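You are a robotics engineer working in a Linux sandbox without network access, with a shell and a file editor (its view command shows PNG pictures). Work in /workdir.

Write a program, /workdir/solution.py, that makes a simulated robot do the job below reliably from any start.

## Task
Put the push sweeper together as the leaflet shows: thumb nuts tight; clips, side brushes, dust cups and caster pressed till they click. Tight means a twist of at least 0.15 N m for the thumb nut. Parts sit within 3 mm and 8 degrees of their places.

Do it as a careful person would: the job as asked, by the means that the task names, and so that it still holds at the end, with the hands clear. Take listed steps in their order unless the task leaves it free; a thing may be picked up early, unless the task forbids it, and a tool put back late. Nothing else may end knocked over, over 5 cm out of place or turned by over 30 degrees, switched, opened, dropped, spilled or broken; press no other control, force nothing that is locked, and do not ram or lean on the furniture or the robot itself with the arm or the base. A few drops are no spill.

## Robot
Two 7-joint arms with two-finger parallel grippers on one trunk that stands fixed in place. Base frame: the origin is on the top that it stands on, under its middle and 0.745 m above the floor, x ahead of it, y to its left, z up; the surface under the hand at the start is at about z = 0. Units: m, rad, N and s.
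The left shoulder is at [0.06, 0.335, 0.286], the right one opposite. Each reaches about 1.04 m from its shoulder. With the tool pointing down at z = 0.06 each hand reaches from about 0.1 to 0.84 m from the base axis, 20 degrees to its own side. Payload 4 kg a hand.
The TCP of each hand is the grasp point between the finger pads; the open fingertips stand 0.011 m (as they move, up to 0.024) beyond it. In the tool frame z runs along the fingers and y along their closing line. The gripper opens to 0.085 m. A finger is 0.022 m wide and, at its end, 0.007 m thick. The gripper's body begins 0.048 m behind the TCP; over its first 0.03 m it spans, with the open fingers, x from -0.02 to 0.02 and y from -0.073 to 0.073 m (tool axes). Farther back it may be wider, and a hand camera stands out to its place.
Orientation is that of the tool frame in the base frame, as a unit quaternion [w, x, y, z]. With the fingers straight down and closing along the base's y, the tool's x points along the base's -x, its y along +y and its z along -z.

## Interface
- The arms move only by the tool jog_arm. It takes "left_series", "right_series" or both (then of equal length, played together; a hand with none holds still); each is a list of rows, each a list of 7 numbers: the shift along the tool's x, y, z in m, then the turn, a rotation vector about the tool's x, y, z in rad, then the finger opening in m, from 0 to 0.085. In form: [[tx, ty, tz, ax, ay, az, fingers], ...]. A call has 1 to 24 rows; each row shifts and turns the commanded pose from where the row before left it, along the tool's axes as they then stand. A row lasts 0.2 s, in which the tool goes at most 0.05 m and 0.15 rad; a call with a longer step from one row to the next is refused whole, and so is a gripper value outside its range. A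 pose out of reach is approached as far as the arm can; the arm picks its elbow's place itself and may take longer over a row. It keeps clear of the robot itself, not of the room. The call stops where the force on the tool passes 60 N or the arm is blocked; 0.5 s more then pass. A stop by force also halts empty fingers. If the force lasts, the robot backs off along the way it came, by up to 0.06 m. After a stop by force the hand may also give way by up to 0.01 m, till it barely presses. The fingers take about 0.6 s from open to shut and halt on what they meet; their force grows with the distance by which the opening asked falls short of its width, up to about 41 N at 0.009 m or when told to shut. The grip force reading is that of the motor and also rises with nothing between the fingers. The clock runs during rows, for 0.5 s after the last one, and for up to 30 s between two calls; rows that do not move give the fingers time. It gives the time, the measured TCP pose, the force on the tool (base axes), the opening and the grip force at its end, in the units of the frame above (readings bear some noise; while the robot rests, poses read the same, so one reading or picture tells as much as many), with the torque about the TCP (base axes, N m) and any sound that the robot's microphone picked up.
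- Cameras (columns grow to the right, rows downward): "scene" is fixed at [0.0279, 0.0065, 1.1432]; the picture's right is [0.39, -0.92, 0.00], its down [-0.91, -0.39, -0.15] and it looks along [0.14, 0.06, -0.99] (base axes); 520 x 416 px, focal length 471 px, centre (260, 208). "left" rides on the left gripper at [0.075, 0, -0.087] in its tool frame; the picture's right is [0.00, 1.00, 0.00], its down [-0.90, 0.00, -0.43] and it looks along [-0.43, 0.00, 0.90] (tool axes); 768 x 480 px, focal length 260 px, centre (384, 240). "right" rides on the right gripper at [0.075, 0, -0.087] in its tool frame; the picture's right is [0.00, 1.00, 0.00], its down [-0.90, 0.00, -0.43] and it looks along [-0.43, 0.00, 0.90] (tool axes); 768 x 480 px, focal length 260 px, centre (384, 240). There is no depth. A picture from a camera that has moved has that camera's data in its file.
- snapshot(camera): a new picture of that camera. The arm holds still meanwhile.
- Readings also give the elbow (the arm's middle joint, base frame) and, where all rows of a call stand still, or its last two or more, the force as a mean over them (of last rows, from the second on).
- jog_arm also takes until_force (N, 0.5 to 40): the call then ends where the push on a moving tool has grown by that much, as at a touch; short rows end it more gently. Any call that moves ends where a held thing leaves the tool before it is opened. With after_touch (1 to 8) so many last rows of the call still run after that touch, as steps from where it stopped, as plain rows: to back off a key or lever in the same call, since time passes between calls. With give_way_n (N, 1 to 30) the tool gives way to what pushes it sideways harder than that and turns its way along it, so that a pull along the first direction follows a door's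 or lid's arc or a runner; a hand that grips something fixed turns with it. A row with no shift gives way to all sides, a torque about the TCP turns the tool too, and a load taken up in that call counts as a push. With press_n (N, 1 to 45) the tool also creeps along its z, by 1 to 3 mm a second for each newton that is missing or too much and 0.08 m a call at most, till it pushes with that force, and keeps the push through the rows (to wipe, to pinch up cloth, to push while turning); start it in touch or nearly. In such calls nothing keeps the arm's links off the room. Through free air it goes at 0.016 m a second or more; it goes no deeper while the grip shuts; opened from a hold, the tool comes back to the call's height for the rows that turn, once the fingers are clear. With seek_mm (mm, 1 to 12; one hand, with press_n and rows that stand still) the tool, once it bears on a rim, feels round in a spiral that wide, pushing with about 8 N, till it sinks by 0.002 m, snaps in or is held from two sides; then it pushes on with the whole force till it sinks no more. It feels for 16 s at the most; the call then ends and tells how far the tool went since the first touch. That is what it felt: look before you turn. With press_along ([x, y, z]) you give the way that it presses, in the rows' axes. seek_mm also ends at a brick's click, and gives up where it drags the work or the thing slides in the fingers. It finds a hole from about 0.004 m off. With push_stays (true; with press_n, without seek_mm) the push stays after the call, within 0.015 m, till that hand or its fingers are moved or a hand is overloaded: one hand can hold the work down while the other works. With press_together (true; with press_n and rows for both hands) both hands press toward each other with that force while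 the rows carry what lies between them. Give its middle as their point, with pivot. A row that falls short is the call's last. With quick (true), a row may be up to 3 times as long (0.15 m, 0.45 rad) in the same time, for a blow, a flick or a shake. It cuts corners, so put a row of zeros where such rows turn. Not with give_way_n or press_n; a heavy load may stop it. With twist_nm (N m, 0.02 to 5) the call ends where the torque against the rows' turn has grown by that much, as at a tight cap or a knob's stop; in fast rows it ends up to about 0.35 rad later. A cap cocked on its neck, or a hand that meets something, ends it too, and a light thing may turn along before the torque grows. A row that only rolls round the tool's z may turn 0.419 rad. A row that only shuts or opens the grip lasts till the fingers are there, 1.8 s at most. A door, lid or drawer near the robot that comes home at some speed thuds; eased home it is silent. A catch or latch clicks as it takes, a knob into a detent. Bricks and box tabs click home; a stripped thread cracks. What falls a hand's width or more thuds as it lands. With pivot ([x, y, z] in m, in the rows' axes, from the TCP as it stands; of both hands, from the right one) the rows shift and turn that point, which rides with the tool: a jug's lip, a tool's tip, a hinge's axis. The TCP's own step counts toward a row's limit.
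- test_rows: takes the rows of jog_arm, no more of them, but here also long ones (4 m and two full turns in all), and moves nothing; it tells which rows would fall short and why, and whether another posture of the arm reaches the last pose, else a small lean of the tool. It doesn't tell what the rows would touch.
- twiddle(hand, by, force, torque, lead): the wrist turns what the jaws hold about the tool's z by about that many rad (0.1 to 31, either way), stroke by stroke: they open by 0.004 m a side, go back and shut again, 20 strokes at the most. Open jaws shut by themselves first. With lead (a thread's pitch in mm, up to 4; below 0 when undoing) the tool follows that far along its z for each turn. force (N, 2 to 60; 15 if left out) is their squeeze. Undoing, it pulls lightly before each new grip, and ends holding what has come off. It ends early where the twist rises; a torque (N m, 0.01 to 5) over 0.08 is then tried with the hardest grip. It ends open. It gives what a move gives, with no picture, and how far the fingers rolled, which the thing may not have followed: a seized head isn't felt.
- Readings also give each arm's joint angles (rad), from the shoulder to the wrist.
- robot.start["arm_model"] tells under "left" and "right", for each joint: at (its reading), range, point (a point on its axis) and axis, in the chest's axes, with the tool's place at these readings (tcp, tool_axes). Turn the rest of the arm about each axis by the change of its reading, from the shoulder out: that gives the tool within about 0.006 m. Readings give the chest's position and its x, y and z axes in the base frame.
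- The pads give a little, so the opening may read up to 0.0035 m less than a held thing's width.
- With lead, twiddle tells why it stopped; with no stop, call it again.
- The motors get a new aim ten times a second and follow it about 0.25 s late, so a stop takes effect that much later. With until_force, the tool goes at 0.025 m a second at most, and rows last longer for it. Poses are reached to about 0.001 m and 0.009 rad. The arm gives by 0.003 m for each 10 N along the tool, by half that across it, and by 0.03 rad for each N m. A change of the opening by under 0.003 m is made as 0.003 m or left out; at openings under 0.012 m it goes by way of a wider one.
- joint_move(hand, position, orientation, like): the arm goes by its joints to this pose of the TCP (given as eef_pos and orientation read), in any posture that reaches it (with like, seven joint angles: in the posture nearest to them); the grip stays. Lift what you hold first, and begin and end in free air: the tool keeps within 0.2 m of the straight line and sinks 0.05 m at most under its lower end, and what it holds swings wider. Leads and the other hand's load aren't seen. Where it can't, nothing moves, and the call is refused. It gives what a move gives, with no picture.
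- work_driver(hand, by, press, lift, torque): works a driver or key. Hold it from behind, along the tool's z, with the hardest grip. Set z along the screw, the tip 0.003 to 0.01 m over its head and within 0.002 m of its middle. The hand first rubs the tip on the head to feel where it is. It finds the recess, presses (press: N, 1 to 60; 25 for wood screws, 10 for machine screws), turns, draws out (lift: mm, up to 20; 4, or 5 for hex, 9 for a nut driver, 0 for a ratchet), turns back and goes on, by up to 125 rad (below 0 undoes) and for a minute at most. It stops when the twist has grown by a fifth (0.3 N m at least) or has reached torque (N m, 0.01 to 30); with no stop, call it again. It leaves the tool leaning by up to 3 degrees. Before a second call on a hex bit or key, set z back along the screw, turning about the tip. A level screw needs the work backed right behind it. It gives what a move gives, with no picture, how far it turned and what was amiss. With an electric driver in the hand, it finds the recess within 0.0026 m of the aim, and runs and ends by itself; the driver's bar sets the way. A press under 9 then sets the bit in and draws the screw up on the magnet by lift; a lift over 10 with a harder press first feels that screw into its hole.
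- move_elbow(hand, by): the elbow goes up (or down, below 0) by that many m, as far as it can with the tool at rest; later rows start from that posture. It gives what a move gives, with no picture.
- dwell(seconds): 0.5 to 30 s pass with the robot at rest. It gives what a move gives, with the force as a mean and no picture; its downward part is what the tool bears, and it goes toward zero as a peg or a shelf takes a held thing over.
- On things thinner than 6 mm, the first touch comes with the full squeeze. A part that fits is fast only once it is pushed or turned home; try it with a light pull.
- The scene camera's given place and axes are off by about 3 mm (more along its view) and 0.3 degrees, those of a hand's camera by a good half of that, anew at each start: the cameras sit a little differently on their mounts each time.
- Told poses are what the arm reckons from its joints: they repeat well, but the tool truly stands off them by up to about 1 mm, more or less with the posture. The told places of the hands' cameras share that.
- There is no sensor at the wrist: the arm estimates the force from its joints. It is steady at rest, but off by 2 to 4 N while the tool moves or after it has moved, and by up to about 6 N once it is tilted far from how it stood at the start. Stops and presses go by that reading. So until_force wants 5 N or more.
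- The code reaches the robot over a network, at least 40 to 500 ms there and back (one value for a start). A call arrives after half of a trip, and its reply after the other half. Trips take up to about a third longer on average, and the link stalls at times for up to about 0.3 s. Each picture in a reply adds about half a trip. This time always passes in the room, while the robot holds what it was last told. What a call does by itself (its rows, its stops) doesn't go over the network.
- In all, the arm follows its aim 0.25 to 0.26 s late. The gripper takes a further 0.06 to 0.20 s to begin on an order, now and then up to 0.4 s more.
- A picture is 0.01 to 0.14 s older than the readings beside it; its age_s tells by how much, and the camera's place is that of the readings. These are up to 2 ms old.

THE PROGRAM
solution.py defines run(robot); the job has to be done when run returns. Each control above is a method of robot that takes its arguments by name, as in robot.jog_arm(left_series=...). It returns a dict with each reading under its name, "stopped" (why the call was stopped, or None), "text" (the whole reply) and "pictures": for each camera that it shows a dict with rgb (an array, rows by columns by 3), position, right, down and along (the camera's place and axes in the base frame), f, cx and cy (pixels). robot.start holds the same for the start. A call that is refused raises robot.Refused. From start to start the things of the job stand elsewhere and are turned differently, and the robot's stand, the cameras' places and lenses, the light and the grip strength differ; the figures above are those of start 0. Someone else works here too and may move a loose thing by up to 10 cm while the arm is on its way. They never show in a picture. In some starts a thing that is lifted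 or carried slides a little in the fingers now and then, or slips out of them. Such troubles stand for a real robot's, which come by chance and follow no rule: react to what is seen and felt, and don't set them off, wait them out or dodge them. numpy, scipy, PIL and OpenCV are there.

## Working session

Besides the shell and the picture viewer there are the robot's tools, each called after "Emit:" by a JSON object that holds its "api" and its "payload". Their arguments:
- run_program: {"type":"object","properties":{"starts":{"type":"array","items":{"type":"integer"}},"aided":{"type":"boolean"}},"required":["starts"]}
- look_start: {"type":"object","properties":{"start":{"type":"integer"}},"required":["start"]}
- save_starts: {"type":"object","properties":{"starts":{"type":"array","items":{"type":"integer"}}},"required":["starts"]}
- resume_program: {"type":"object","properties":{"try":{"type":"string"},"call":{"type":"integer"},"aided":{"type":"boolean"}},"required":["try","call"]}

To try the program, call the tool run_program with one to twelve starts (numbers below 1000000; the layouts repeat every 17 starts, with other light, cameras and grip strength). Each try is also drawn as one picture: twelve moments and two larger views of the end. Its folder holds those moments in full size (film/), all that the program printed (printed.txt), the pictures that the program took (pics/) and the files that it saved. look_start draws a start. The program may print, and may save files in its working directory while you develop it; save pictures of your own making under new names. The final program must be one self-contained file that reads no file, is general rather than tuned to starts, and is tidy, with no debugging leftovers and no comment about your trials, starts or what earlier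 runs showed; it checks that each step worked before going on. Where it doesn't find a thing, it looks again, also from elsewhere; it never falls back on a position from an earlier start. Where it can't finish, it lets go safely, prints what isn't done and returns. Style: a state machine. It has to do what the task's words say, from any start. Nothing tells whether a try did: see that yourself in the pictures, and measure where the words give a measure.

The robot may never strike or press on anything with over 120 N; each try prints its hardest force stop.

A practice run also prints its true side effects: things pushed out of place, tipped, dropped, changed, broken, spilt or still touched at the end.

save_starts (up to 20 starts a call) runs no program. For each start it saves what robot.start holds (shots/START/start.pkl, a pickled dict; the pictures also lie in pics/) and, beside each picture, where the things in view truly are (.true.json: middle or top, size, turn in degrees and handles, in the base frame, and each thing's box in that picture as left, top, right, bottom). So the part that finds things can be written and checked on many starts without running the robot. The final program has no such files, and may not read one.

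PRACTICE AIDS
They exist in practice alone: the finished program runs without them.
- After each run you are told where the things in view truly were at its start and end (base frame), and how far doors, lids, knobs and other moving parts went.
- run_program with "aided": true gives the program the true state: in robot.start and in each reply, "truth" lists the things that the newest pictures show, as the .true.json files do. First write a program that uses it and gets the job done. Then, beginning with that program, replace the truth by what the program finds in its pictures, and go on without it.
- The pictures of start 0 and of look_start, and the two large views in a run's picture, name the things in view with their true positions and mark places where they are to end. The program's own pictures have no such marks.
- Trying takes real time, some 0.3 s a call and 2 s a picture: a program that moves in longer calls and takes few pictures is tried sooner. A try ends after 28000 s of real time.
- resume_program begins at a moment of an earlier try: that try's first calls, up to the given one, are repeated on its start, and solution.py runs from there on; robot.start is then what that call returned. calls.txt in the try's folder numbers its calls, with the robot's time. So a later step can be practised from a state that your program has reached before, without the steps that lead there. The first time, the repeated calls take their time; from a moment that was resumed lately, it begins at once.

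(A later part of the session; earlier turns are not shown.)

```bash
cd /workdir && ls && wc -l src/*.py dev/*.py && cat src/a_head.py src/b_solids.py
```

```text
dev
pics
runs
shots
solution.py
src
start0
v
    87 src/a_head.py
   163 src/b_solids.py
    88 src/c_shapes.py
   120 src/d_robot.py
   271 src/e_views.py
    67 src/f_kinds.py
   119 src/g_finder.py
   216 src/h_motion.py
     4 dev/build.py
    78 dev/dims.py
    20 dev/e1.py
    26 dev/e2.py
    29 dev/e3.py
    86 dev/explib.py
    98 dev/fitdims.py
    26 dev/grip.py
    20 dev/k.py
    59 dev/lib.py
    23 dev/log.py
     9 dev/m1.py
    23 dev/m2.py
    31 dev/m3.py
    26 dev/m4.py
    16 dev/mont.py
    13 dev/mosaic.py
    71 dev/old_a_head.py
   123 dev/old_b_solids.py
     9 dev/t1.py
     6 dev/t2.py
    16 dev/t3.py
    11 dev/t4.py
    23 dev/t5.py
    23 dev/tri.py
    15 dev/z.py
  2015 total
"""Assembles the push sweeper, step by step as its leaflet shows."""
import math
from dataclasses import dataclass, field, replace
from functools import lru_cache

import cv2
import numpy as np
from scipy import ndimage
from scipy.spatial import ConvexHull
from scipy.spatial.transform import Rotation

MM = 0.001
DEG = math.pi / 180
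EX, EY, EZ = np.eye(3)
DOWN = np.diag([-1.0, 1.0, -1.0])


# ---------------------------------------------------------------- rigid motions

def turn(vector):
    """The rotation matrix of a rotation vector."""
    return cv2.Rodrigues(np.asarray(vector, float))[0]


def turn_of(matrix):
    """The rotation vector of a rotation matrix or of a frame."""
    return Rotation.from_matrix(matrix[:3, :3]).as_rotvec()


def pose(place=(0, 0, 0), axes=np.eye(3)):
    result = np.eye(4)
    result[:3, :3], result[:3, 3] = axes, place
    return result


def spun(vector):
    return pose(axes=turn(vector))


def flat_pose(x, y, yaw, z=0.0):
    return pose((x, y, z), turn(EZ * yaw))


def inverse(frame):
    return pose(-frame[:3, :3].T @ frame[:3, 3], frame[:3, :3].T)


def apply(frame, points):
    return np.asarray(points, float) @ frame[:3, :3].T + frame[:3, 3]


def shifted(frame, by):
    return pose(frame[:3, 3] + by, frame[:3, :3])


def nudged(frame, step, about):
    """The frame shifted by step[:3] and turned by step[3:] about a point."""
    spin = turn(step[3:])
    return pose(about + spin @ (frame[:3, 3] - about) + step[:3], spin @ frame[:3, :3])


def yaw_of(frame):
    return math.atan2(frame[1, 0], frame[0, 0])


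def wrap(angle, period=math.tau):
    return (angle + period / 2) % period - period / 2


def norm(vector):
    return np.sqrt(np.einsum("...i,...i", vector, vector))


def unit(vector):
    return vector / (norm(vector)[..., None] + 1e-12)


def angle_between(a, b):
    return math.acos(np.clip(unit(a) @ unit(b), -1, 1))


def aligning(a, b):
    """The least rotation that takes the direction a to the direction b."""
    axis = np.cross(a, b)
    if norm(axis) < 1e-9:
        axis = np.cross(a, EX if abs(unit(a)[0]) < 0.9 else EY)
    return turn(unit(axis) * angle_between(a, b))


# ---------------------------------------------------------------- shapes (given in mm)

class Solid:
    """A convex body between two outlines that have the same number of corners."""

    def __init__(self, foot, top):
        self.corners = np.vstack([foot, top]) * MM
        self.sides = len(foot)
        foot, top = self.corners[:self.sides], self.corners[self.sides:]
        along = np.roll(foot, -1, 0) - foot
        cap = unit(np.cross(along[0], along[1]))
        normals = np.vstack([unit(np.cross(along, top - foot)), cap, cap])
        anchors = np.vstack([foot, foot[0], top[0]])
        outward = np.sign(np.sum(normals * (anchors - self.corners.mean(0)), 1))
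        self.normals = normals * outward[:, None]
        self.offsets = np.sum(self.normals * anchors, 1)

    def turned(self, vector):
        corners = self.corners @ turn(vector).T / MM
        return Solid(corners[:self.sides], corners[self.sides:])

    def edges(self):
        """Rows of: corner, corner, normal on one side, normal on the other side."""
        n, c, f = self.sides, self.corners, self.normals
        for i in range(n):
            j = (i + 1) % n
            yield c[i], c[j], f[i], f[n]
            yield c[n + i], c[n + j], f[i], f[n + 1]
            yield c[i], c[n + i], f[i], f[(i - 1) % n]


def prism(outline, low, high, axis=2, top=None):
    """An outline drawn out along an axis."""
    def lifted(shape, level):
        return np.insert(np.asarray(shape, float), axis, level, 1)
    return Solid(lifted(outline, low), lifted(outline if top is None else top, high))


def rectangle(x0, x1, y0, y1):
    return [(x0, y0), (x1, y0), (x1, y1), (x0, y1)]


def circle(radius, x=0.0, y=0.0, sides=24):
    angles = np.arange(sides) * math.tau / sides
    return np.c_[x + radius * np.cos(angles), y + radius * np.sin(angles)]


def rounded(half_x, half_y, radius, steps):
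    """A rectangle whose corners are rounded in so many steps."""
    points = []
    for k, (sx, sy) in enumerate([(1, 1), (-1, 1), (-1, -1), (1, -1)]):
        for angle in (k + np.linspace(0, 1, steps + 1)) * math.pi / 2:
            points.append((sx * (half_x - radius) + radius * math.cos(angle),
                           sy * (half_y - radius) + radius * math.sin(angle)))
    return np.array(points)


def box(x0, x1, y0, y1, z0, z1):
    return prism(rectangle(x0, x1, y0, y1), z0, z1)


def rod(radius, low, high, x=0.0, y=0.0, axis=2, top=None, sides=24):
    return prism(circle(radius, x, y, sides), low, high, axis,
                 None if top is None else circle(top, x, y, sides))


def mark(outline, level, axis=2, facing=1):
    """The edges of a hole or of a print on a flat face."""
    corners = np.insert(np.asarray(outline, float), axis, level, 1) * MM
    normal = np.eye(3)[axis] * facing
    return [(a, b, normal, normal) for a, b in zip(corners, np.roll(corners, -1, 0))]


class Shape:
    """Solids and marks; with a spacing, points are strung along the edges that a picture may show."""

    def __init__(self, solids, marks=(), spacing=None):
        self.solids = solids
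        self.corners = np.vstack([s.corners for s in solids])
        self.low, self.high = self.corners.min(0), self.corners.max(0)
        self.centre = (self.low + self.high) / 2
        self.radius = norm(self.corners - self.centre).max()
        self.normals = np.vstack([s.normals for s in solids]).astype(np.float32)
        self.offsets = np.concatenate([s.offsets for s in solids]).astype(np.float32)
        self.first_face = np.cumsum([0] + [len(s.offsets) for s in solids[:-1]])
        if spacing:
            self.string_points(marks, spacing * MM)

    def string_points(self, marks, spacing):
        lines = np.array([e for s in self.solids for e in s.edges()] + [e for m in marks for e in m])
        counts = np.maximum(1, np.round(norm(lines[:, 1] - lines[:, 0]) / spacing)).astype(int)
        share = np.concatenate([(np.arange(n) + 0.5) / n for n in counts])[:, None]
        a, b, one, other = np.moveaxis(np.repeat(lines, counts, 0), 1, 0)
        points = a + (b - a) * share
        facing = np.sum(one * other, 1)
        beyond = [self.distance(points + 0.15 * MM * way) < 0
                  for way in (one - other, other - one, one + other)]
        is_mark = facing > 0.9999
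        keep = is_mark | np.where(facing > 0.9, ~beyond[2], np.sum(beyond, 0) % 2 == 0)
        self.points, self.tangents = points[keep], unit(b - a)[keep]
        self.lengths = (norm(b - a) / np.repeat(counts, counts))[keep]
        self.one, self.other = one[keep], other[keep]
        self.sharp = (is_mark | (facing < 0.9))[keep]

    def distance(self, points, within=0.03):
        """At least how far the points are from the shape; below zero inside it."""
        result = np.maximum(self.low - points, points - self.high).max(1)
        near = np.flatnonzero(result < within)
        if len(near):
            beyond = points[near].astype(np.float32) @ self.normals.T - self.offsets
            result[near] = np.maximum(result[near], np.maximum.reduceat(beyond, self.first_face, 1).min(1))
        return result

    def hides(self, eye, points, grow=-0.05 * MM):
        """Which of the points lie behind the shape, seen from the eye (all in its own frame)."""
        rays = points - eye
        lengths = norm(rays)
        nearest = np.clip(rays @ (self.centre - eye) / lengths ** 2, 0, 1)
        near = np.flatnonzero(norm(eye + rays * nearest[:, None] - self.centre) < self.radius + 2 * abs(grow))
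        gap = (self.offsets + grow - self.normals @ eye).astype(np.float32)
        result = np.zeros(len(points), bool)
        for chunk in np.array_split(near, 1 + len(near) * len(gap) // 500000) if len(near) else ():
            rate = rays[chunk].astype(np.float32) @ self.normals.T
            rate[np.abs(rate) < 1e-9] = 1e-9
            meet = gap / rate
            enters = np.maximum.reduceat(np.where(rate < 0, meet, 0), self.first_face, 1)
            leaves = np.minimum.reduceat(np.where(rate > 0, meet, 2), self.first_face, 1)
            result[chunk] = ((enters < leaves) & (enters < 1 - 0.3 * MM / lengths[chunk, None])).any(1)
        return result

    def in_sight(self, eye):
        """The numbers of the edge points that the eye (in the shape's frame) can see."""
        to_eye = eye - self.points
        one, other = np.sum(to_eye * self.one, 1) > 0, np.sum(to_eye * self.other, 1) > 0
        chosen = np.flatnonzero((one != other) | (self.sharp & one))
        return chosen[~self.hides(eye, self.points[chosen])]


@dataclass(eq=False)
class Thing:
    """A shape somewhere in the room."""
    shape: Shape
    frame: np.ndarray

    @property
    def centre(self):
        return apply(self.frame, self.shape.centre)

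    @property
    def corners(self):
        return apply(self.frame, self.shape.corners)

    def at(self, frame):
        return replace(self, frame=frame)

    def distance(self, points, within=0.03):
        return self.shape.distance(apply(inverse(self.frame), points), within)

    def hides(self, eye, points, grow):
        back = inverse(self.frame)
        return self.shape.hides(apply(back, eye), apply(back, points), grow)
```

```bash
cd /workdir && cat src/c_shapes.py src/d_robot.py src/f_kinds.py
```

```text
# ---------------------------------------------------------------- the sweeper's parts
# The shell's frame lies on the table under its middle, with x toward the gears.

def shell_shape():
    outer, inner = rounded(95, 137, 30, 3), rounded(92.3, 134.3, 27.3, 3)
    solids = [prism(inner, 0, 4.2), rod(8, 4.2, 30, -69), rod(4, 30, 39, -69)]
    solids += [prism([outer[i - 1], outer[i], inner[i], inner[i - 1]], 0, 20) for i in range(len(outer))]
    for s in (1, -1):
        for x, y in ((6, 90), (28.4, 76), (61.1, 86.5)):
            solids += [rod(6.2, 4.2, 11, x, s * y), rod(3, 11, 27, x, s * y)]
        solids += [rod(7, 4.2, 31.5, 61.1, s * 27), rod(3, 31.5, 45.7, 61.1, s * 27),
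                   box(49.1, 73.1, s * 110.5, s * 115.5, 4.2, 31.5)]
        for y0, y1 in ((65, 104), (120.5, 128)):
            solids.append(box(-22.45, -15.55, s * y0, s * y1, 4.2, 28.1))
            for k in (1, -1):
                cheek = [(9, 4.2), (9, 37.2), (5.75, 37.2), (3.45, 34.1), (3.45, 4.2)]
                solids.append(prism([(k * x - 19, z) for x, z in cheek], s * y0, s * y1, 1))
        solids += [box(-22.45, -15.55, s * y, s * (y + 2), 28.1, 34.2) for y in (75, 94)]
        solids += [box(7.1, 24.4, s * 46.55, s * 50.35, 4.2, 20)]
        solids += [box(x, x + 2.8, s * 39.1, s * 46.55, 4.2, 20) for x in (7.1, 21.6)]
        solids += [box(-84.8, -51.1, s * y, s * (y + 2.8), 4.2, 14) for y in (17.5, 108.6)]
        solids += [box(x, x + 2.15, s * 20, s * 100, 4.2, top) for x, top in ((-48.15, 9), (-91.8, 12))]
    return Shape(solids, [mark(rectangle(29, 45, -30, 30), 4.4)], 2.5)


def gear_shape(teeth, radius, shaft=None):
    tooth = prism([(radius - 0.5, -1), (radius + 3.8, -0.4), (radius + 3.8, 0.4), (radius - 0.5, 1)], 0, 8)
    solids = [rod(radius, 0, 8), rod(7, 8, 20)] + [tooth.turned(EZ * k * math.tau / teeth) for k in range(teeth)]
    if shaft:
        return Shape(solids + [rod(5, 20, shaft)], [], 1.5)
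    return Shape(solids, [mark(circle(3.35), 20), mark(circle(3.35), 0, facing=-1)], 1.5)


def comb_shape():
    teeth = [box(-2, 2, y - 1.4, y + 1.4, 28, 37) for y in range(-42, 43, 6)]
    return Shape([box(-5, 5, -46, 46, 0, 28)] + teeth, [], 2)


def roller_shape():
    return Shape([rod(21.5, -60.5, 60.5, axis=1), rod(3, -74, -60.5, axis=1), rod(3, 60.5, 74, axis=1)], [], 2)


def wheel_shape():
    return Shape([rod(26, -6.2, 5, axis=1, sides=32), rod(3, -14.5, -6.2, axis=1), rod(3, 5, 14.5, axis=1)], [], 1.5)


def clip_shape():
    legs = [box(x, x + 3.6, -17, 17, 0, 11.5) for x in (-13.3, 9.7)]
    return Shape([box(-13.3, 13.3, -17, 17, 11.5, 16)] + legs, [], 1.5)


def cover_shape():
    holes = [mark(circle(radius, 0, s * y), level, facing=facing) for s in (1, -1)
             for radius, y in ((3.7, 27), (5.9, 86.5)) for level, facing in ((6, 1), (0, -1))]
    return Shape([prism(rounded(23, 117, 8, 4), 0, 6)], holes, 2)


def nut_shape():
    return Shape([rod(12.6, 0, 16)], [mark(circle(3.4), 16), mark(circle(3.4), 0, facing=-1)], 1.5)


def brush_shape():
    bristles = prism(rectangle(-2.2, 2.2, 5, 7), 12.9, 45.7, 0, rectangle(-6.1, 6.1, 14.4, 16.4))
    return Shape([rod(13.9, 0, 15)] + [bristles.turned(EZ * k * math.tau / 3) for k in range(3)], [], 1.5)


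def caster_shape():
    return Shape([rod(11, 0, 18), rod(11, 18, 19.5, top=9), rod(7, 19.5, 23, top=5.8),
                  rod(5.8, 23, 26.5, top=2.4)], [], 1.5)


def cup_shape():
    arrow = [(-10.8, -3.65), (-1.3, -3.65), (-1.3, -10.7), (10.7, 0), (-1.3, 10.7), (-1.3, 3.65), (-10.8, 3.65)]
    mouth = mark(rectangle(-40.8, 40.8, 7.5, 31.5), 20, 0)
    return Shape([box(-20, 20, -43.4, 43.4, 0, 34)], [mark(arrow, 34), mouth], 2)


SHELL = shell_shape()
SHELL_BULK = Shape([prism(rounded(95, 137, 30, 3), 0, 20), box(-90, 85, -128, 128, 20, 58)])

# The leaflet's frame lies on the table under its lower edge, with x pointing away behind it.
LEAFLET_FACE = spun(-60 * DEG * EY)
LEAFLET = Shape([prism([(0, 0), (152, 265), (158, 265), (193, 0)], -213, 213, 1)])
LEAFLET_SHEET = Shape([box(6, 304, -210, 210, -1, 0)], [], 6)
LEAFLET_DRAWINGS = ([(218, y) for y in range(-160, 161, 80)] + [(133, y) for y in (-160, 0, 80, 160)]
                    + [(45, 160), (50, 40), (50, -120)])


# ---------------------------------------------------------------- the robot's body

FULL_OPEN = 0.085
CAMERA = pose((0.075, 0, -0.0874), turn(EY * -0.4445) @ turn(EZ * math.pi / 2))
FOCAL, PICTURE_SIZE = 260.0, np.array([768, 480])
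POLE = Thing(Shape([rod(50, 0, 90, sides=12), box(-110, 70, -34, 34, 86, 122),
                    prism(circle(22, sides=8), 100, 700, top=circle(22, -145, sides=8)),
                    box(-220, 20, -110, 110, 700, 950)]), np.eye(4))
HAND_BULK = Shape([box(-22, 22, -76, 76, -105, 26), box(-60, 100, -55, 55, -190, -80)])


def tip_reach(opening):
    """How far the fingertips stand beyond the TCP; they swing on links 57.5 mm long."""
    return math.sqrt(0.0575 ** 2 - (opening / 2 - 0.0057) ** 2) - 0.033


@lru_cache(maxsize=None)
def hand_shape(opening_mm):
    """The gripper as its camera sees it, in the tool's frame."""
    half, tip = opening_mm / 2, tip_reach(opening_mm * MM) / MM
    links = np.float32([(half + 1, tip - 38), (half + 15, tip - 37), (half + 32, tip - 46),
                        (70, -80), (70, -105), (5, -105), (5, -75)])
    solids = [box(-17, 17, -32, 32, -105, -54), rod(39, -160, -100, sides=12)]
    for s in (1, -1):
        solids += [box(-11, 11, s * half, s * (half + 7.5), tip - 38, tip),
                   box(-9, 9, s * (half + 7), s * (half + 13), tip - 45, tip - 6.5),
                   prism(cv2.convexHull(links)[:, 0] * (s, 1), -19.5, 19.5, 0)]
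    return Shape(solids)


@lru_cache(maxsize=None)
def hand_beads(opening_mm):
    """Balls (x, y, z, radius) that fill the gripper, in the tool's frame."""
    half, tip = opening_mm / 2, tip_reach(opening_mm * MM) / MM
    finger = [(x, half + y, tip - 0.5, 0.5) for x in (-10.5, -3.5, 3.5, 10.5) for y in (0.5, 7)]
    finger += [(x, half + 3.75, tip - z, 3.75) for x in (-7.5, 0, 7.5) for z in (4, 11, 18, 26)]
    finger += [(x, half + y, tip - z, r) for x in (-4.5, 4.5) for y, z, r in ((9, 10, 4), (11, 20, 7))]
    finger += [(0, half + 14, tip - 33, 12), (0, half + 17, tip - 48, 18), (0, 50, -62, 22), (0, 50, -88, 22)]
    body = [(0, 0, -72, 20), (0, 0, -95, 30), (0, 0, -122, 42), (-42, 0, -103, 28), (79, 0, -98, 28),
            (52, 22, -152, 36), (52, -22, -152, 36)]
    return np.vstack([finger, np.multiply(finger, (1, -1, 1, 1)), body]) * MM


@lru_cache(maxsize=None)
def link_shape(length_mm, radius_mm):
    return Shape([rod(radius_mm, -0.8 * radius_mm, length_mm + 0.8 * radius_mm, sides=10)])


def link(start, end, radius_mm):
    return Thing(link_shape(round(norm(end - start) / 0.01) * 10, radius_mm), pose(start, aligning(EZ, end - start)))


class Chain:
    """One arm's kinematics, from the model that the robot gives."""

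    # the joints between which balls are strung, the share of the way for each ball, their radius
    LIMBS = ((1, 3, (0.3, 0.47, 0.65, 0.82, 1), 0.066), (3, 5, (0.2, 0.4, 0.6, 0.8), 0.056),
             (5, 6, (0, 0.4, 0.75), 0.05))
    UPPER_BEADS, LIMB_BEADS = 5, 12

    def __init__(self, start, side):
        model, chest = start["arm_model"][side], np.array(start["chest position"])
        self.zero, self.limits = np.array(model["at"]), np.array(model["range"])
        self.points, self.axes = np.array(model["point"]) + chest, unit(np.array(model["axis"]))
        self.tool = pose(model["tcp"] + chest, Rotation.from_matrix(np.transpose(model["tool_axes"])).as_matrix())
        points, tools = self.forward(np.zeros((1, 7)))
        self.shoulder = np.r_[points[0, 0, :2], points[0, 1, 2]]
        self.upper, self.fore, self.hand = np.diff([*points[0, [1, 3, 5], 2], tools[0, 2, 3]])
        turned = [self.forward(np.eye(7)[[k]] * 0.1)[1][0] @ inverse(tools[0]) for k in range(7)]
        self.senses = np.sign([turn_of(frame).sum() for frame in turned])

    def forward(self, postures):
        """The joints' places and the tool's frame for each row of joint angles."""
        axes, place = np.eye(3)[None], np.zeros((len(postures), 3))
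        points = []
        for point, axis, angles in zip(self.points, self.axes, (postures - self.zero).T):
            points.append(axes @ point + place)
            axes = axes @ Rotation.from_rotvec(angles[:, None] * axis).as_matrix()
            place = points[-1] - axes @ point
        frames = np.tile(np.eye(4), (len(postures), 1, 1))
        frames[:, :3, :3], frames[:, :3, 3] = axes, place
        return np.stack(points, 1), frames @ self.tool

    def solve(self, tools):
        """Joint angles with the elbow straight up, and how far (rad) they are inside the joints' ranges."""
        wrist = tools[:, :3, 3] - self.hand * tools[:, :3, 2] - self.shoulder
        out, heading = norm(wrist[:, :2]), np.arctan2(wrist[:, 1], wrist[:, 0])
        bend = (out ** 2 + wrist[:, 2] ** 2 - self.upper ** 2 - self.fore ** 2) / (2 * self.upper * self.fore)
        elbow = np.arccos(np.clip(bend, -1, 1))
        lift = np.arctan2(out, wrist[:, 2]) - np.arctan2(self.fore * np.sin(elbow),
                                                         self.upper + self.fore * np.cos(elbow))
        forearm = Rotation.from_euler("ZY", np.c_[heading, lift + elbow]).as_matrix()
        rest = forearm.transpose(0, 2, 1) @ tools[:, :3, :3] @ turn(EZ * math.pi)
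        sign = np.where(rest[:, 0, 2] < 0, -1, 1)
        postures = np.c_[heading, lift, 0 * lift, elbow, np.arctan2(sign * rest[:, 1, 2], sign * rest[:, 0, 2]),
                         sign * np.arccos(np.clip(rest[:, 2, 2], -1, 1)),
                         np.arctan2(sign * rest[:, 2, 1], -sign * rest[:, 2, 0])] * self.senses
        slack = np.minimum(postures - self.limits[:, 0], self.limits[:, 1] - postures)
        slack[:, 3] = np.minimum(slack[:, 3], elbow - 0.25)
        slack[:, 6] -= 0.1
        return postures, np.minimum(slack.min(1), 3 * (out - 0.12))

    def beads(self, postures, opening):
        """The centres (posture, ball, xyz) and the radii of balls that fill the arm and its hand."""
        points, tools = self.forward(postures)
        hand = hand_beads(round(opening / MM))
        centres = [points[:, [a]] + (points[:, [b]] - points[:, [a]]) * np.reshape(shares, (1, -1, 1))
                   for a, b, shares, _ in self.LIMBS]
        centres.append(hand[:, :3] @ tools[:, :3, :3].transpose(0, 2, 1) + tools[:, None, :3, 3])
        radii = [radius for _, _, shares, radius in self.LIMBS for _ in shares]
        return np.concatenate(centres, 1), np.r_[radii, hand[:, 3]]

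    def column(self):
        return link(self.shoulder * (1, 1, 0), self.shoulder, 52)

    def limbs(self, posture):
        points = self.forward(posture[None])[0][0]
        return [link(points[1], points[3], 68), link(points[3], points[5], 60), link(points[5], points[6], 50)]


# ---------------------------------------------------------------- the kinds of part

@dataclass(eq=False)
class Kind:
    """How a part looks, where it belongs and how it is put there."""
    name: str
    shape: Shape
    places: list                # its frames in the finished shell
    tint: tuple                 # log of red and of blue over green
    shade: tuple                # the range of the log of its brightness over the table's
    period: float               # the turn about its z after which it looks the same
    downs: tuple                # the directions in its frame on which it can rest, the usual one first
    perch: float = None         # the height of its frame on the stand that it comes on
    rests: list = field(init=False)

    def __post_init__(self):
        facets = ConvexHull(self.shape.corners).equations
        self.rests = [pose((0, 0, self.perch))] if self.perch else []
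        for down in self.downs:
            *normal, offset = facets[np.argmax(facets[:, :3] @ unit(np.array(down, float)))]
            self.rests.append(pose((0, 0, -offset), aligning(np.array(normal), -EZ)))

    @property
    def is_grey(self):
        return norm(np.array(self.tint)) < 0.2


@dataclass(eq=False)
class Part(Thing):
    kind: Kind
    fitted: bool = False
    seen_from: float = math.inf
    score: float = 0.0


def both_sides(x, y, z, other_yaw=0.0):
    return [flat_pose(x * MM, y * MM, other_yaw, z * MM), flat_pose(x * MM, -y * MM, 0, z * MM)]


def in_the_middle(x, z):
    return [flat_pose(x * MM, 0, 0, z * MM)]


UPRIGHT, OVERTURNED = (0, 0, -1), (0, 0, 1)
GEAR_DOWNS = (UPRIGHT, (1, 0, 0.55), OVERTURNED)
SMALL_GEAR = Kind("small gear", gear_shape(12, 9.8), both_sides(6, 90, 11), (0.01, -0.02), (-0.45, 0.45), 30 * DEG,
                  GEAR_DOWNS)
MIDDLE_GEAR = Kind("middle gear", gear_shape(14, 11.8), both_sides(28.4, 76, 11), (0.19, -0.7), (-1, 0.3),
                   math.tau / 14, GEAR_DOWNS)
LARGE_GEAR = Kind("large gear", gear_shape(20, 17.7, 38), both_sides(61.1, 86.5, 11), (-0.24, 0.43), (-1.2, 0.2),
                  18 * DEG, GEAR_DOWNS[:2])
COMB = Kind("comb", comb_shape(), in_the_middle(15.75, 4.2), (-0.35, -0.34), (-1.4, 0), 180 * DEG, (UPRIGHT, (1, 0, 0)))
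ROLLER = Kind("roller", roller_shape(), in_the_middle(-19, 31.1), (0.23, 0.47), (-1, 0.2), 180 * DEG, (UPRIGHT,), 0.033)
WHEEL = Kind("wheel", wheel_shape(), both_sides(-19, 112, 31.1, math.pi), (0.01, 0.03), (-1.8, -0.45), 360 * DEG,
             (UPRIGHT, (0, 1, -0.4), (0, -1, -0.4)), 0.033)
CLIP = Kind("clip", clip_shape(), both_sides(-19, 85.5, 25.7), (0.52, -0.48), (-0.9, 0.4), 180 * DEG,
            (UPRIGHT, OVERTURNED, (1, 0, 0), (0, 1, 0)))
COVER = Kind("cover", cover_shape(), in_the_middle(61.1, 31.5), (0.01, -0.01), (0.15, 0.9), 180 * DEG, (UPRIGHT,), 0.01)
NUT = Kind("thumb nut", nut_shape(), both_sides(61.1, 27, 37.5), (0, 0.03), (-1.8, -0.3), 0, (UPRIGHT, (1, 0, 0)))
BRUSH = Kind("side brush", brush_shape(), both_sides(61.1, 86.5, 39), (0.83, -0.02), (-1.3, 0.2), 120 * DEG,
             (UPRIGHT, OVERTURNED))
CASTER = Kind("caster", caster_shape(), in_the_middle(-69, 30), (0, 0.01), (-0.7, 0.15), 0, ((1, 0, 0), UPRIGHT))
CUP = Kind("dust cup", cup_shape(), both_sides(-68.9, 64.45, 4.2), (-0.05, 0.06), (-0.7, 0.5), 360 * DEG,
           (UPRIGHT, (1, 0, 0), (-1, 0, 0), OVERTURNED))
KINDS = (SMALL_GEAR, MIDDLE_GEAR, LARGE_GEAR, COMB, ROLLER, WHEEL, CLIP, COVER, NUT, BRUSH, CASTER, CUP)
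```

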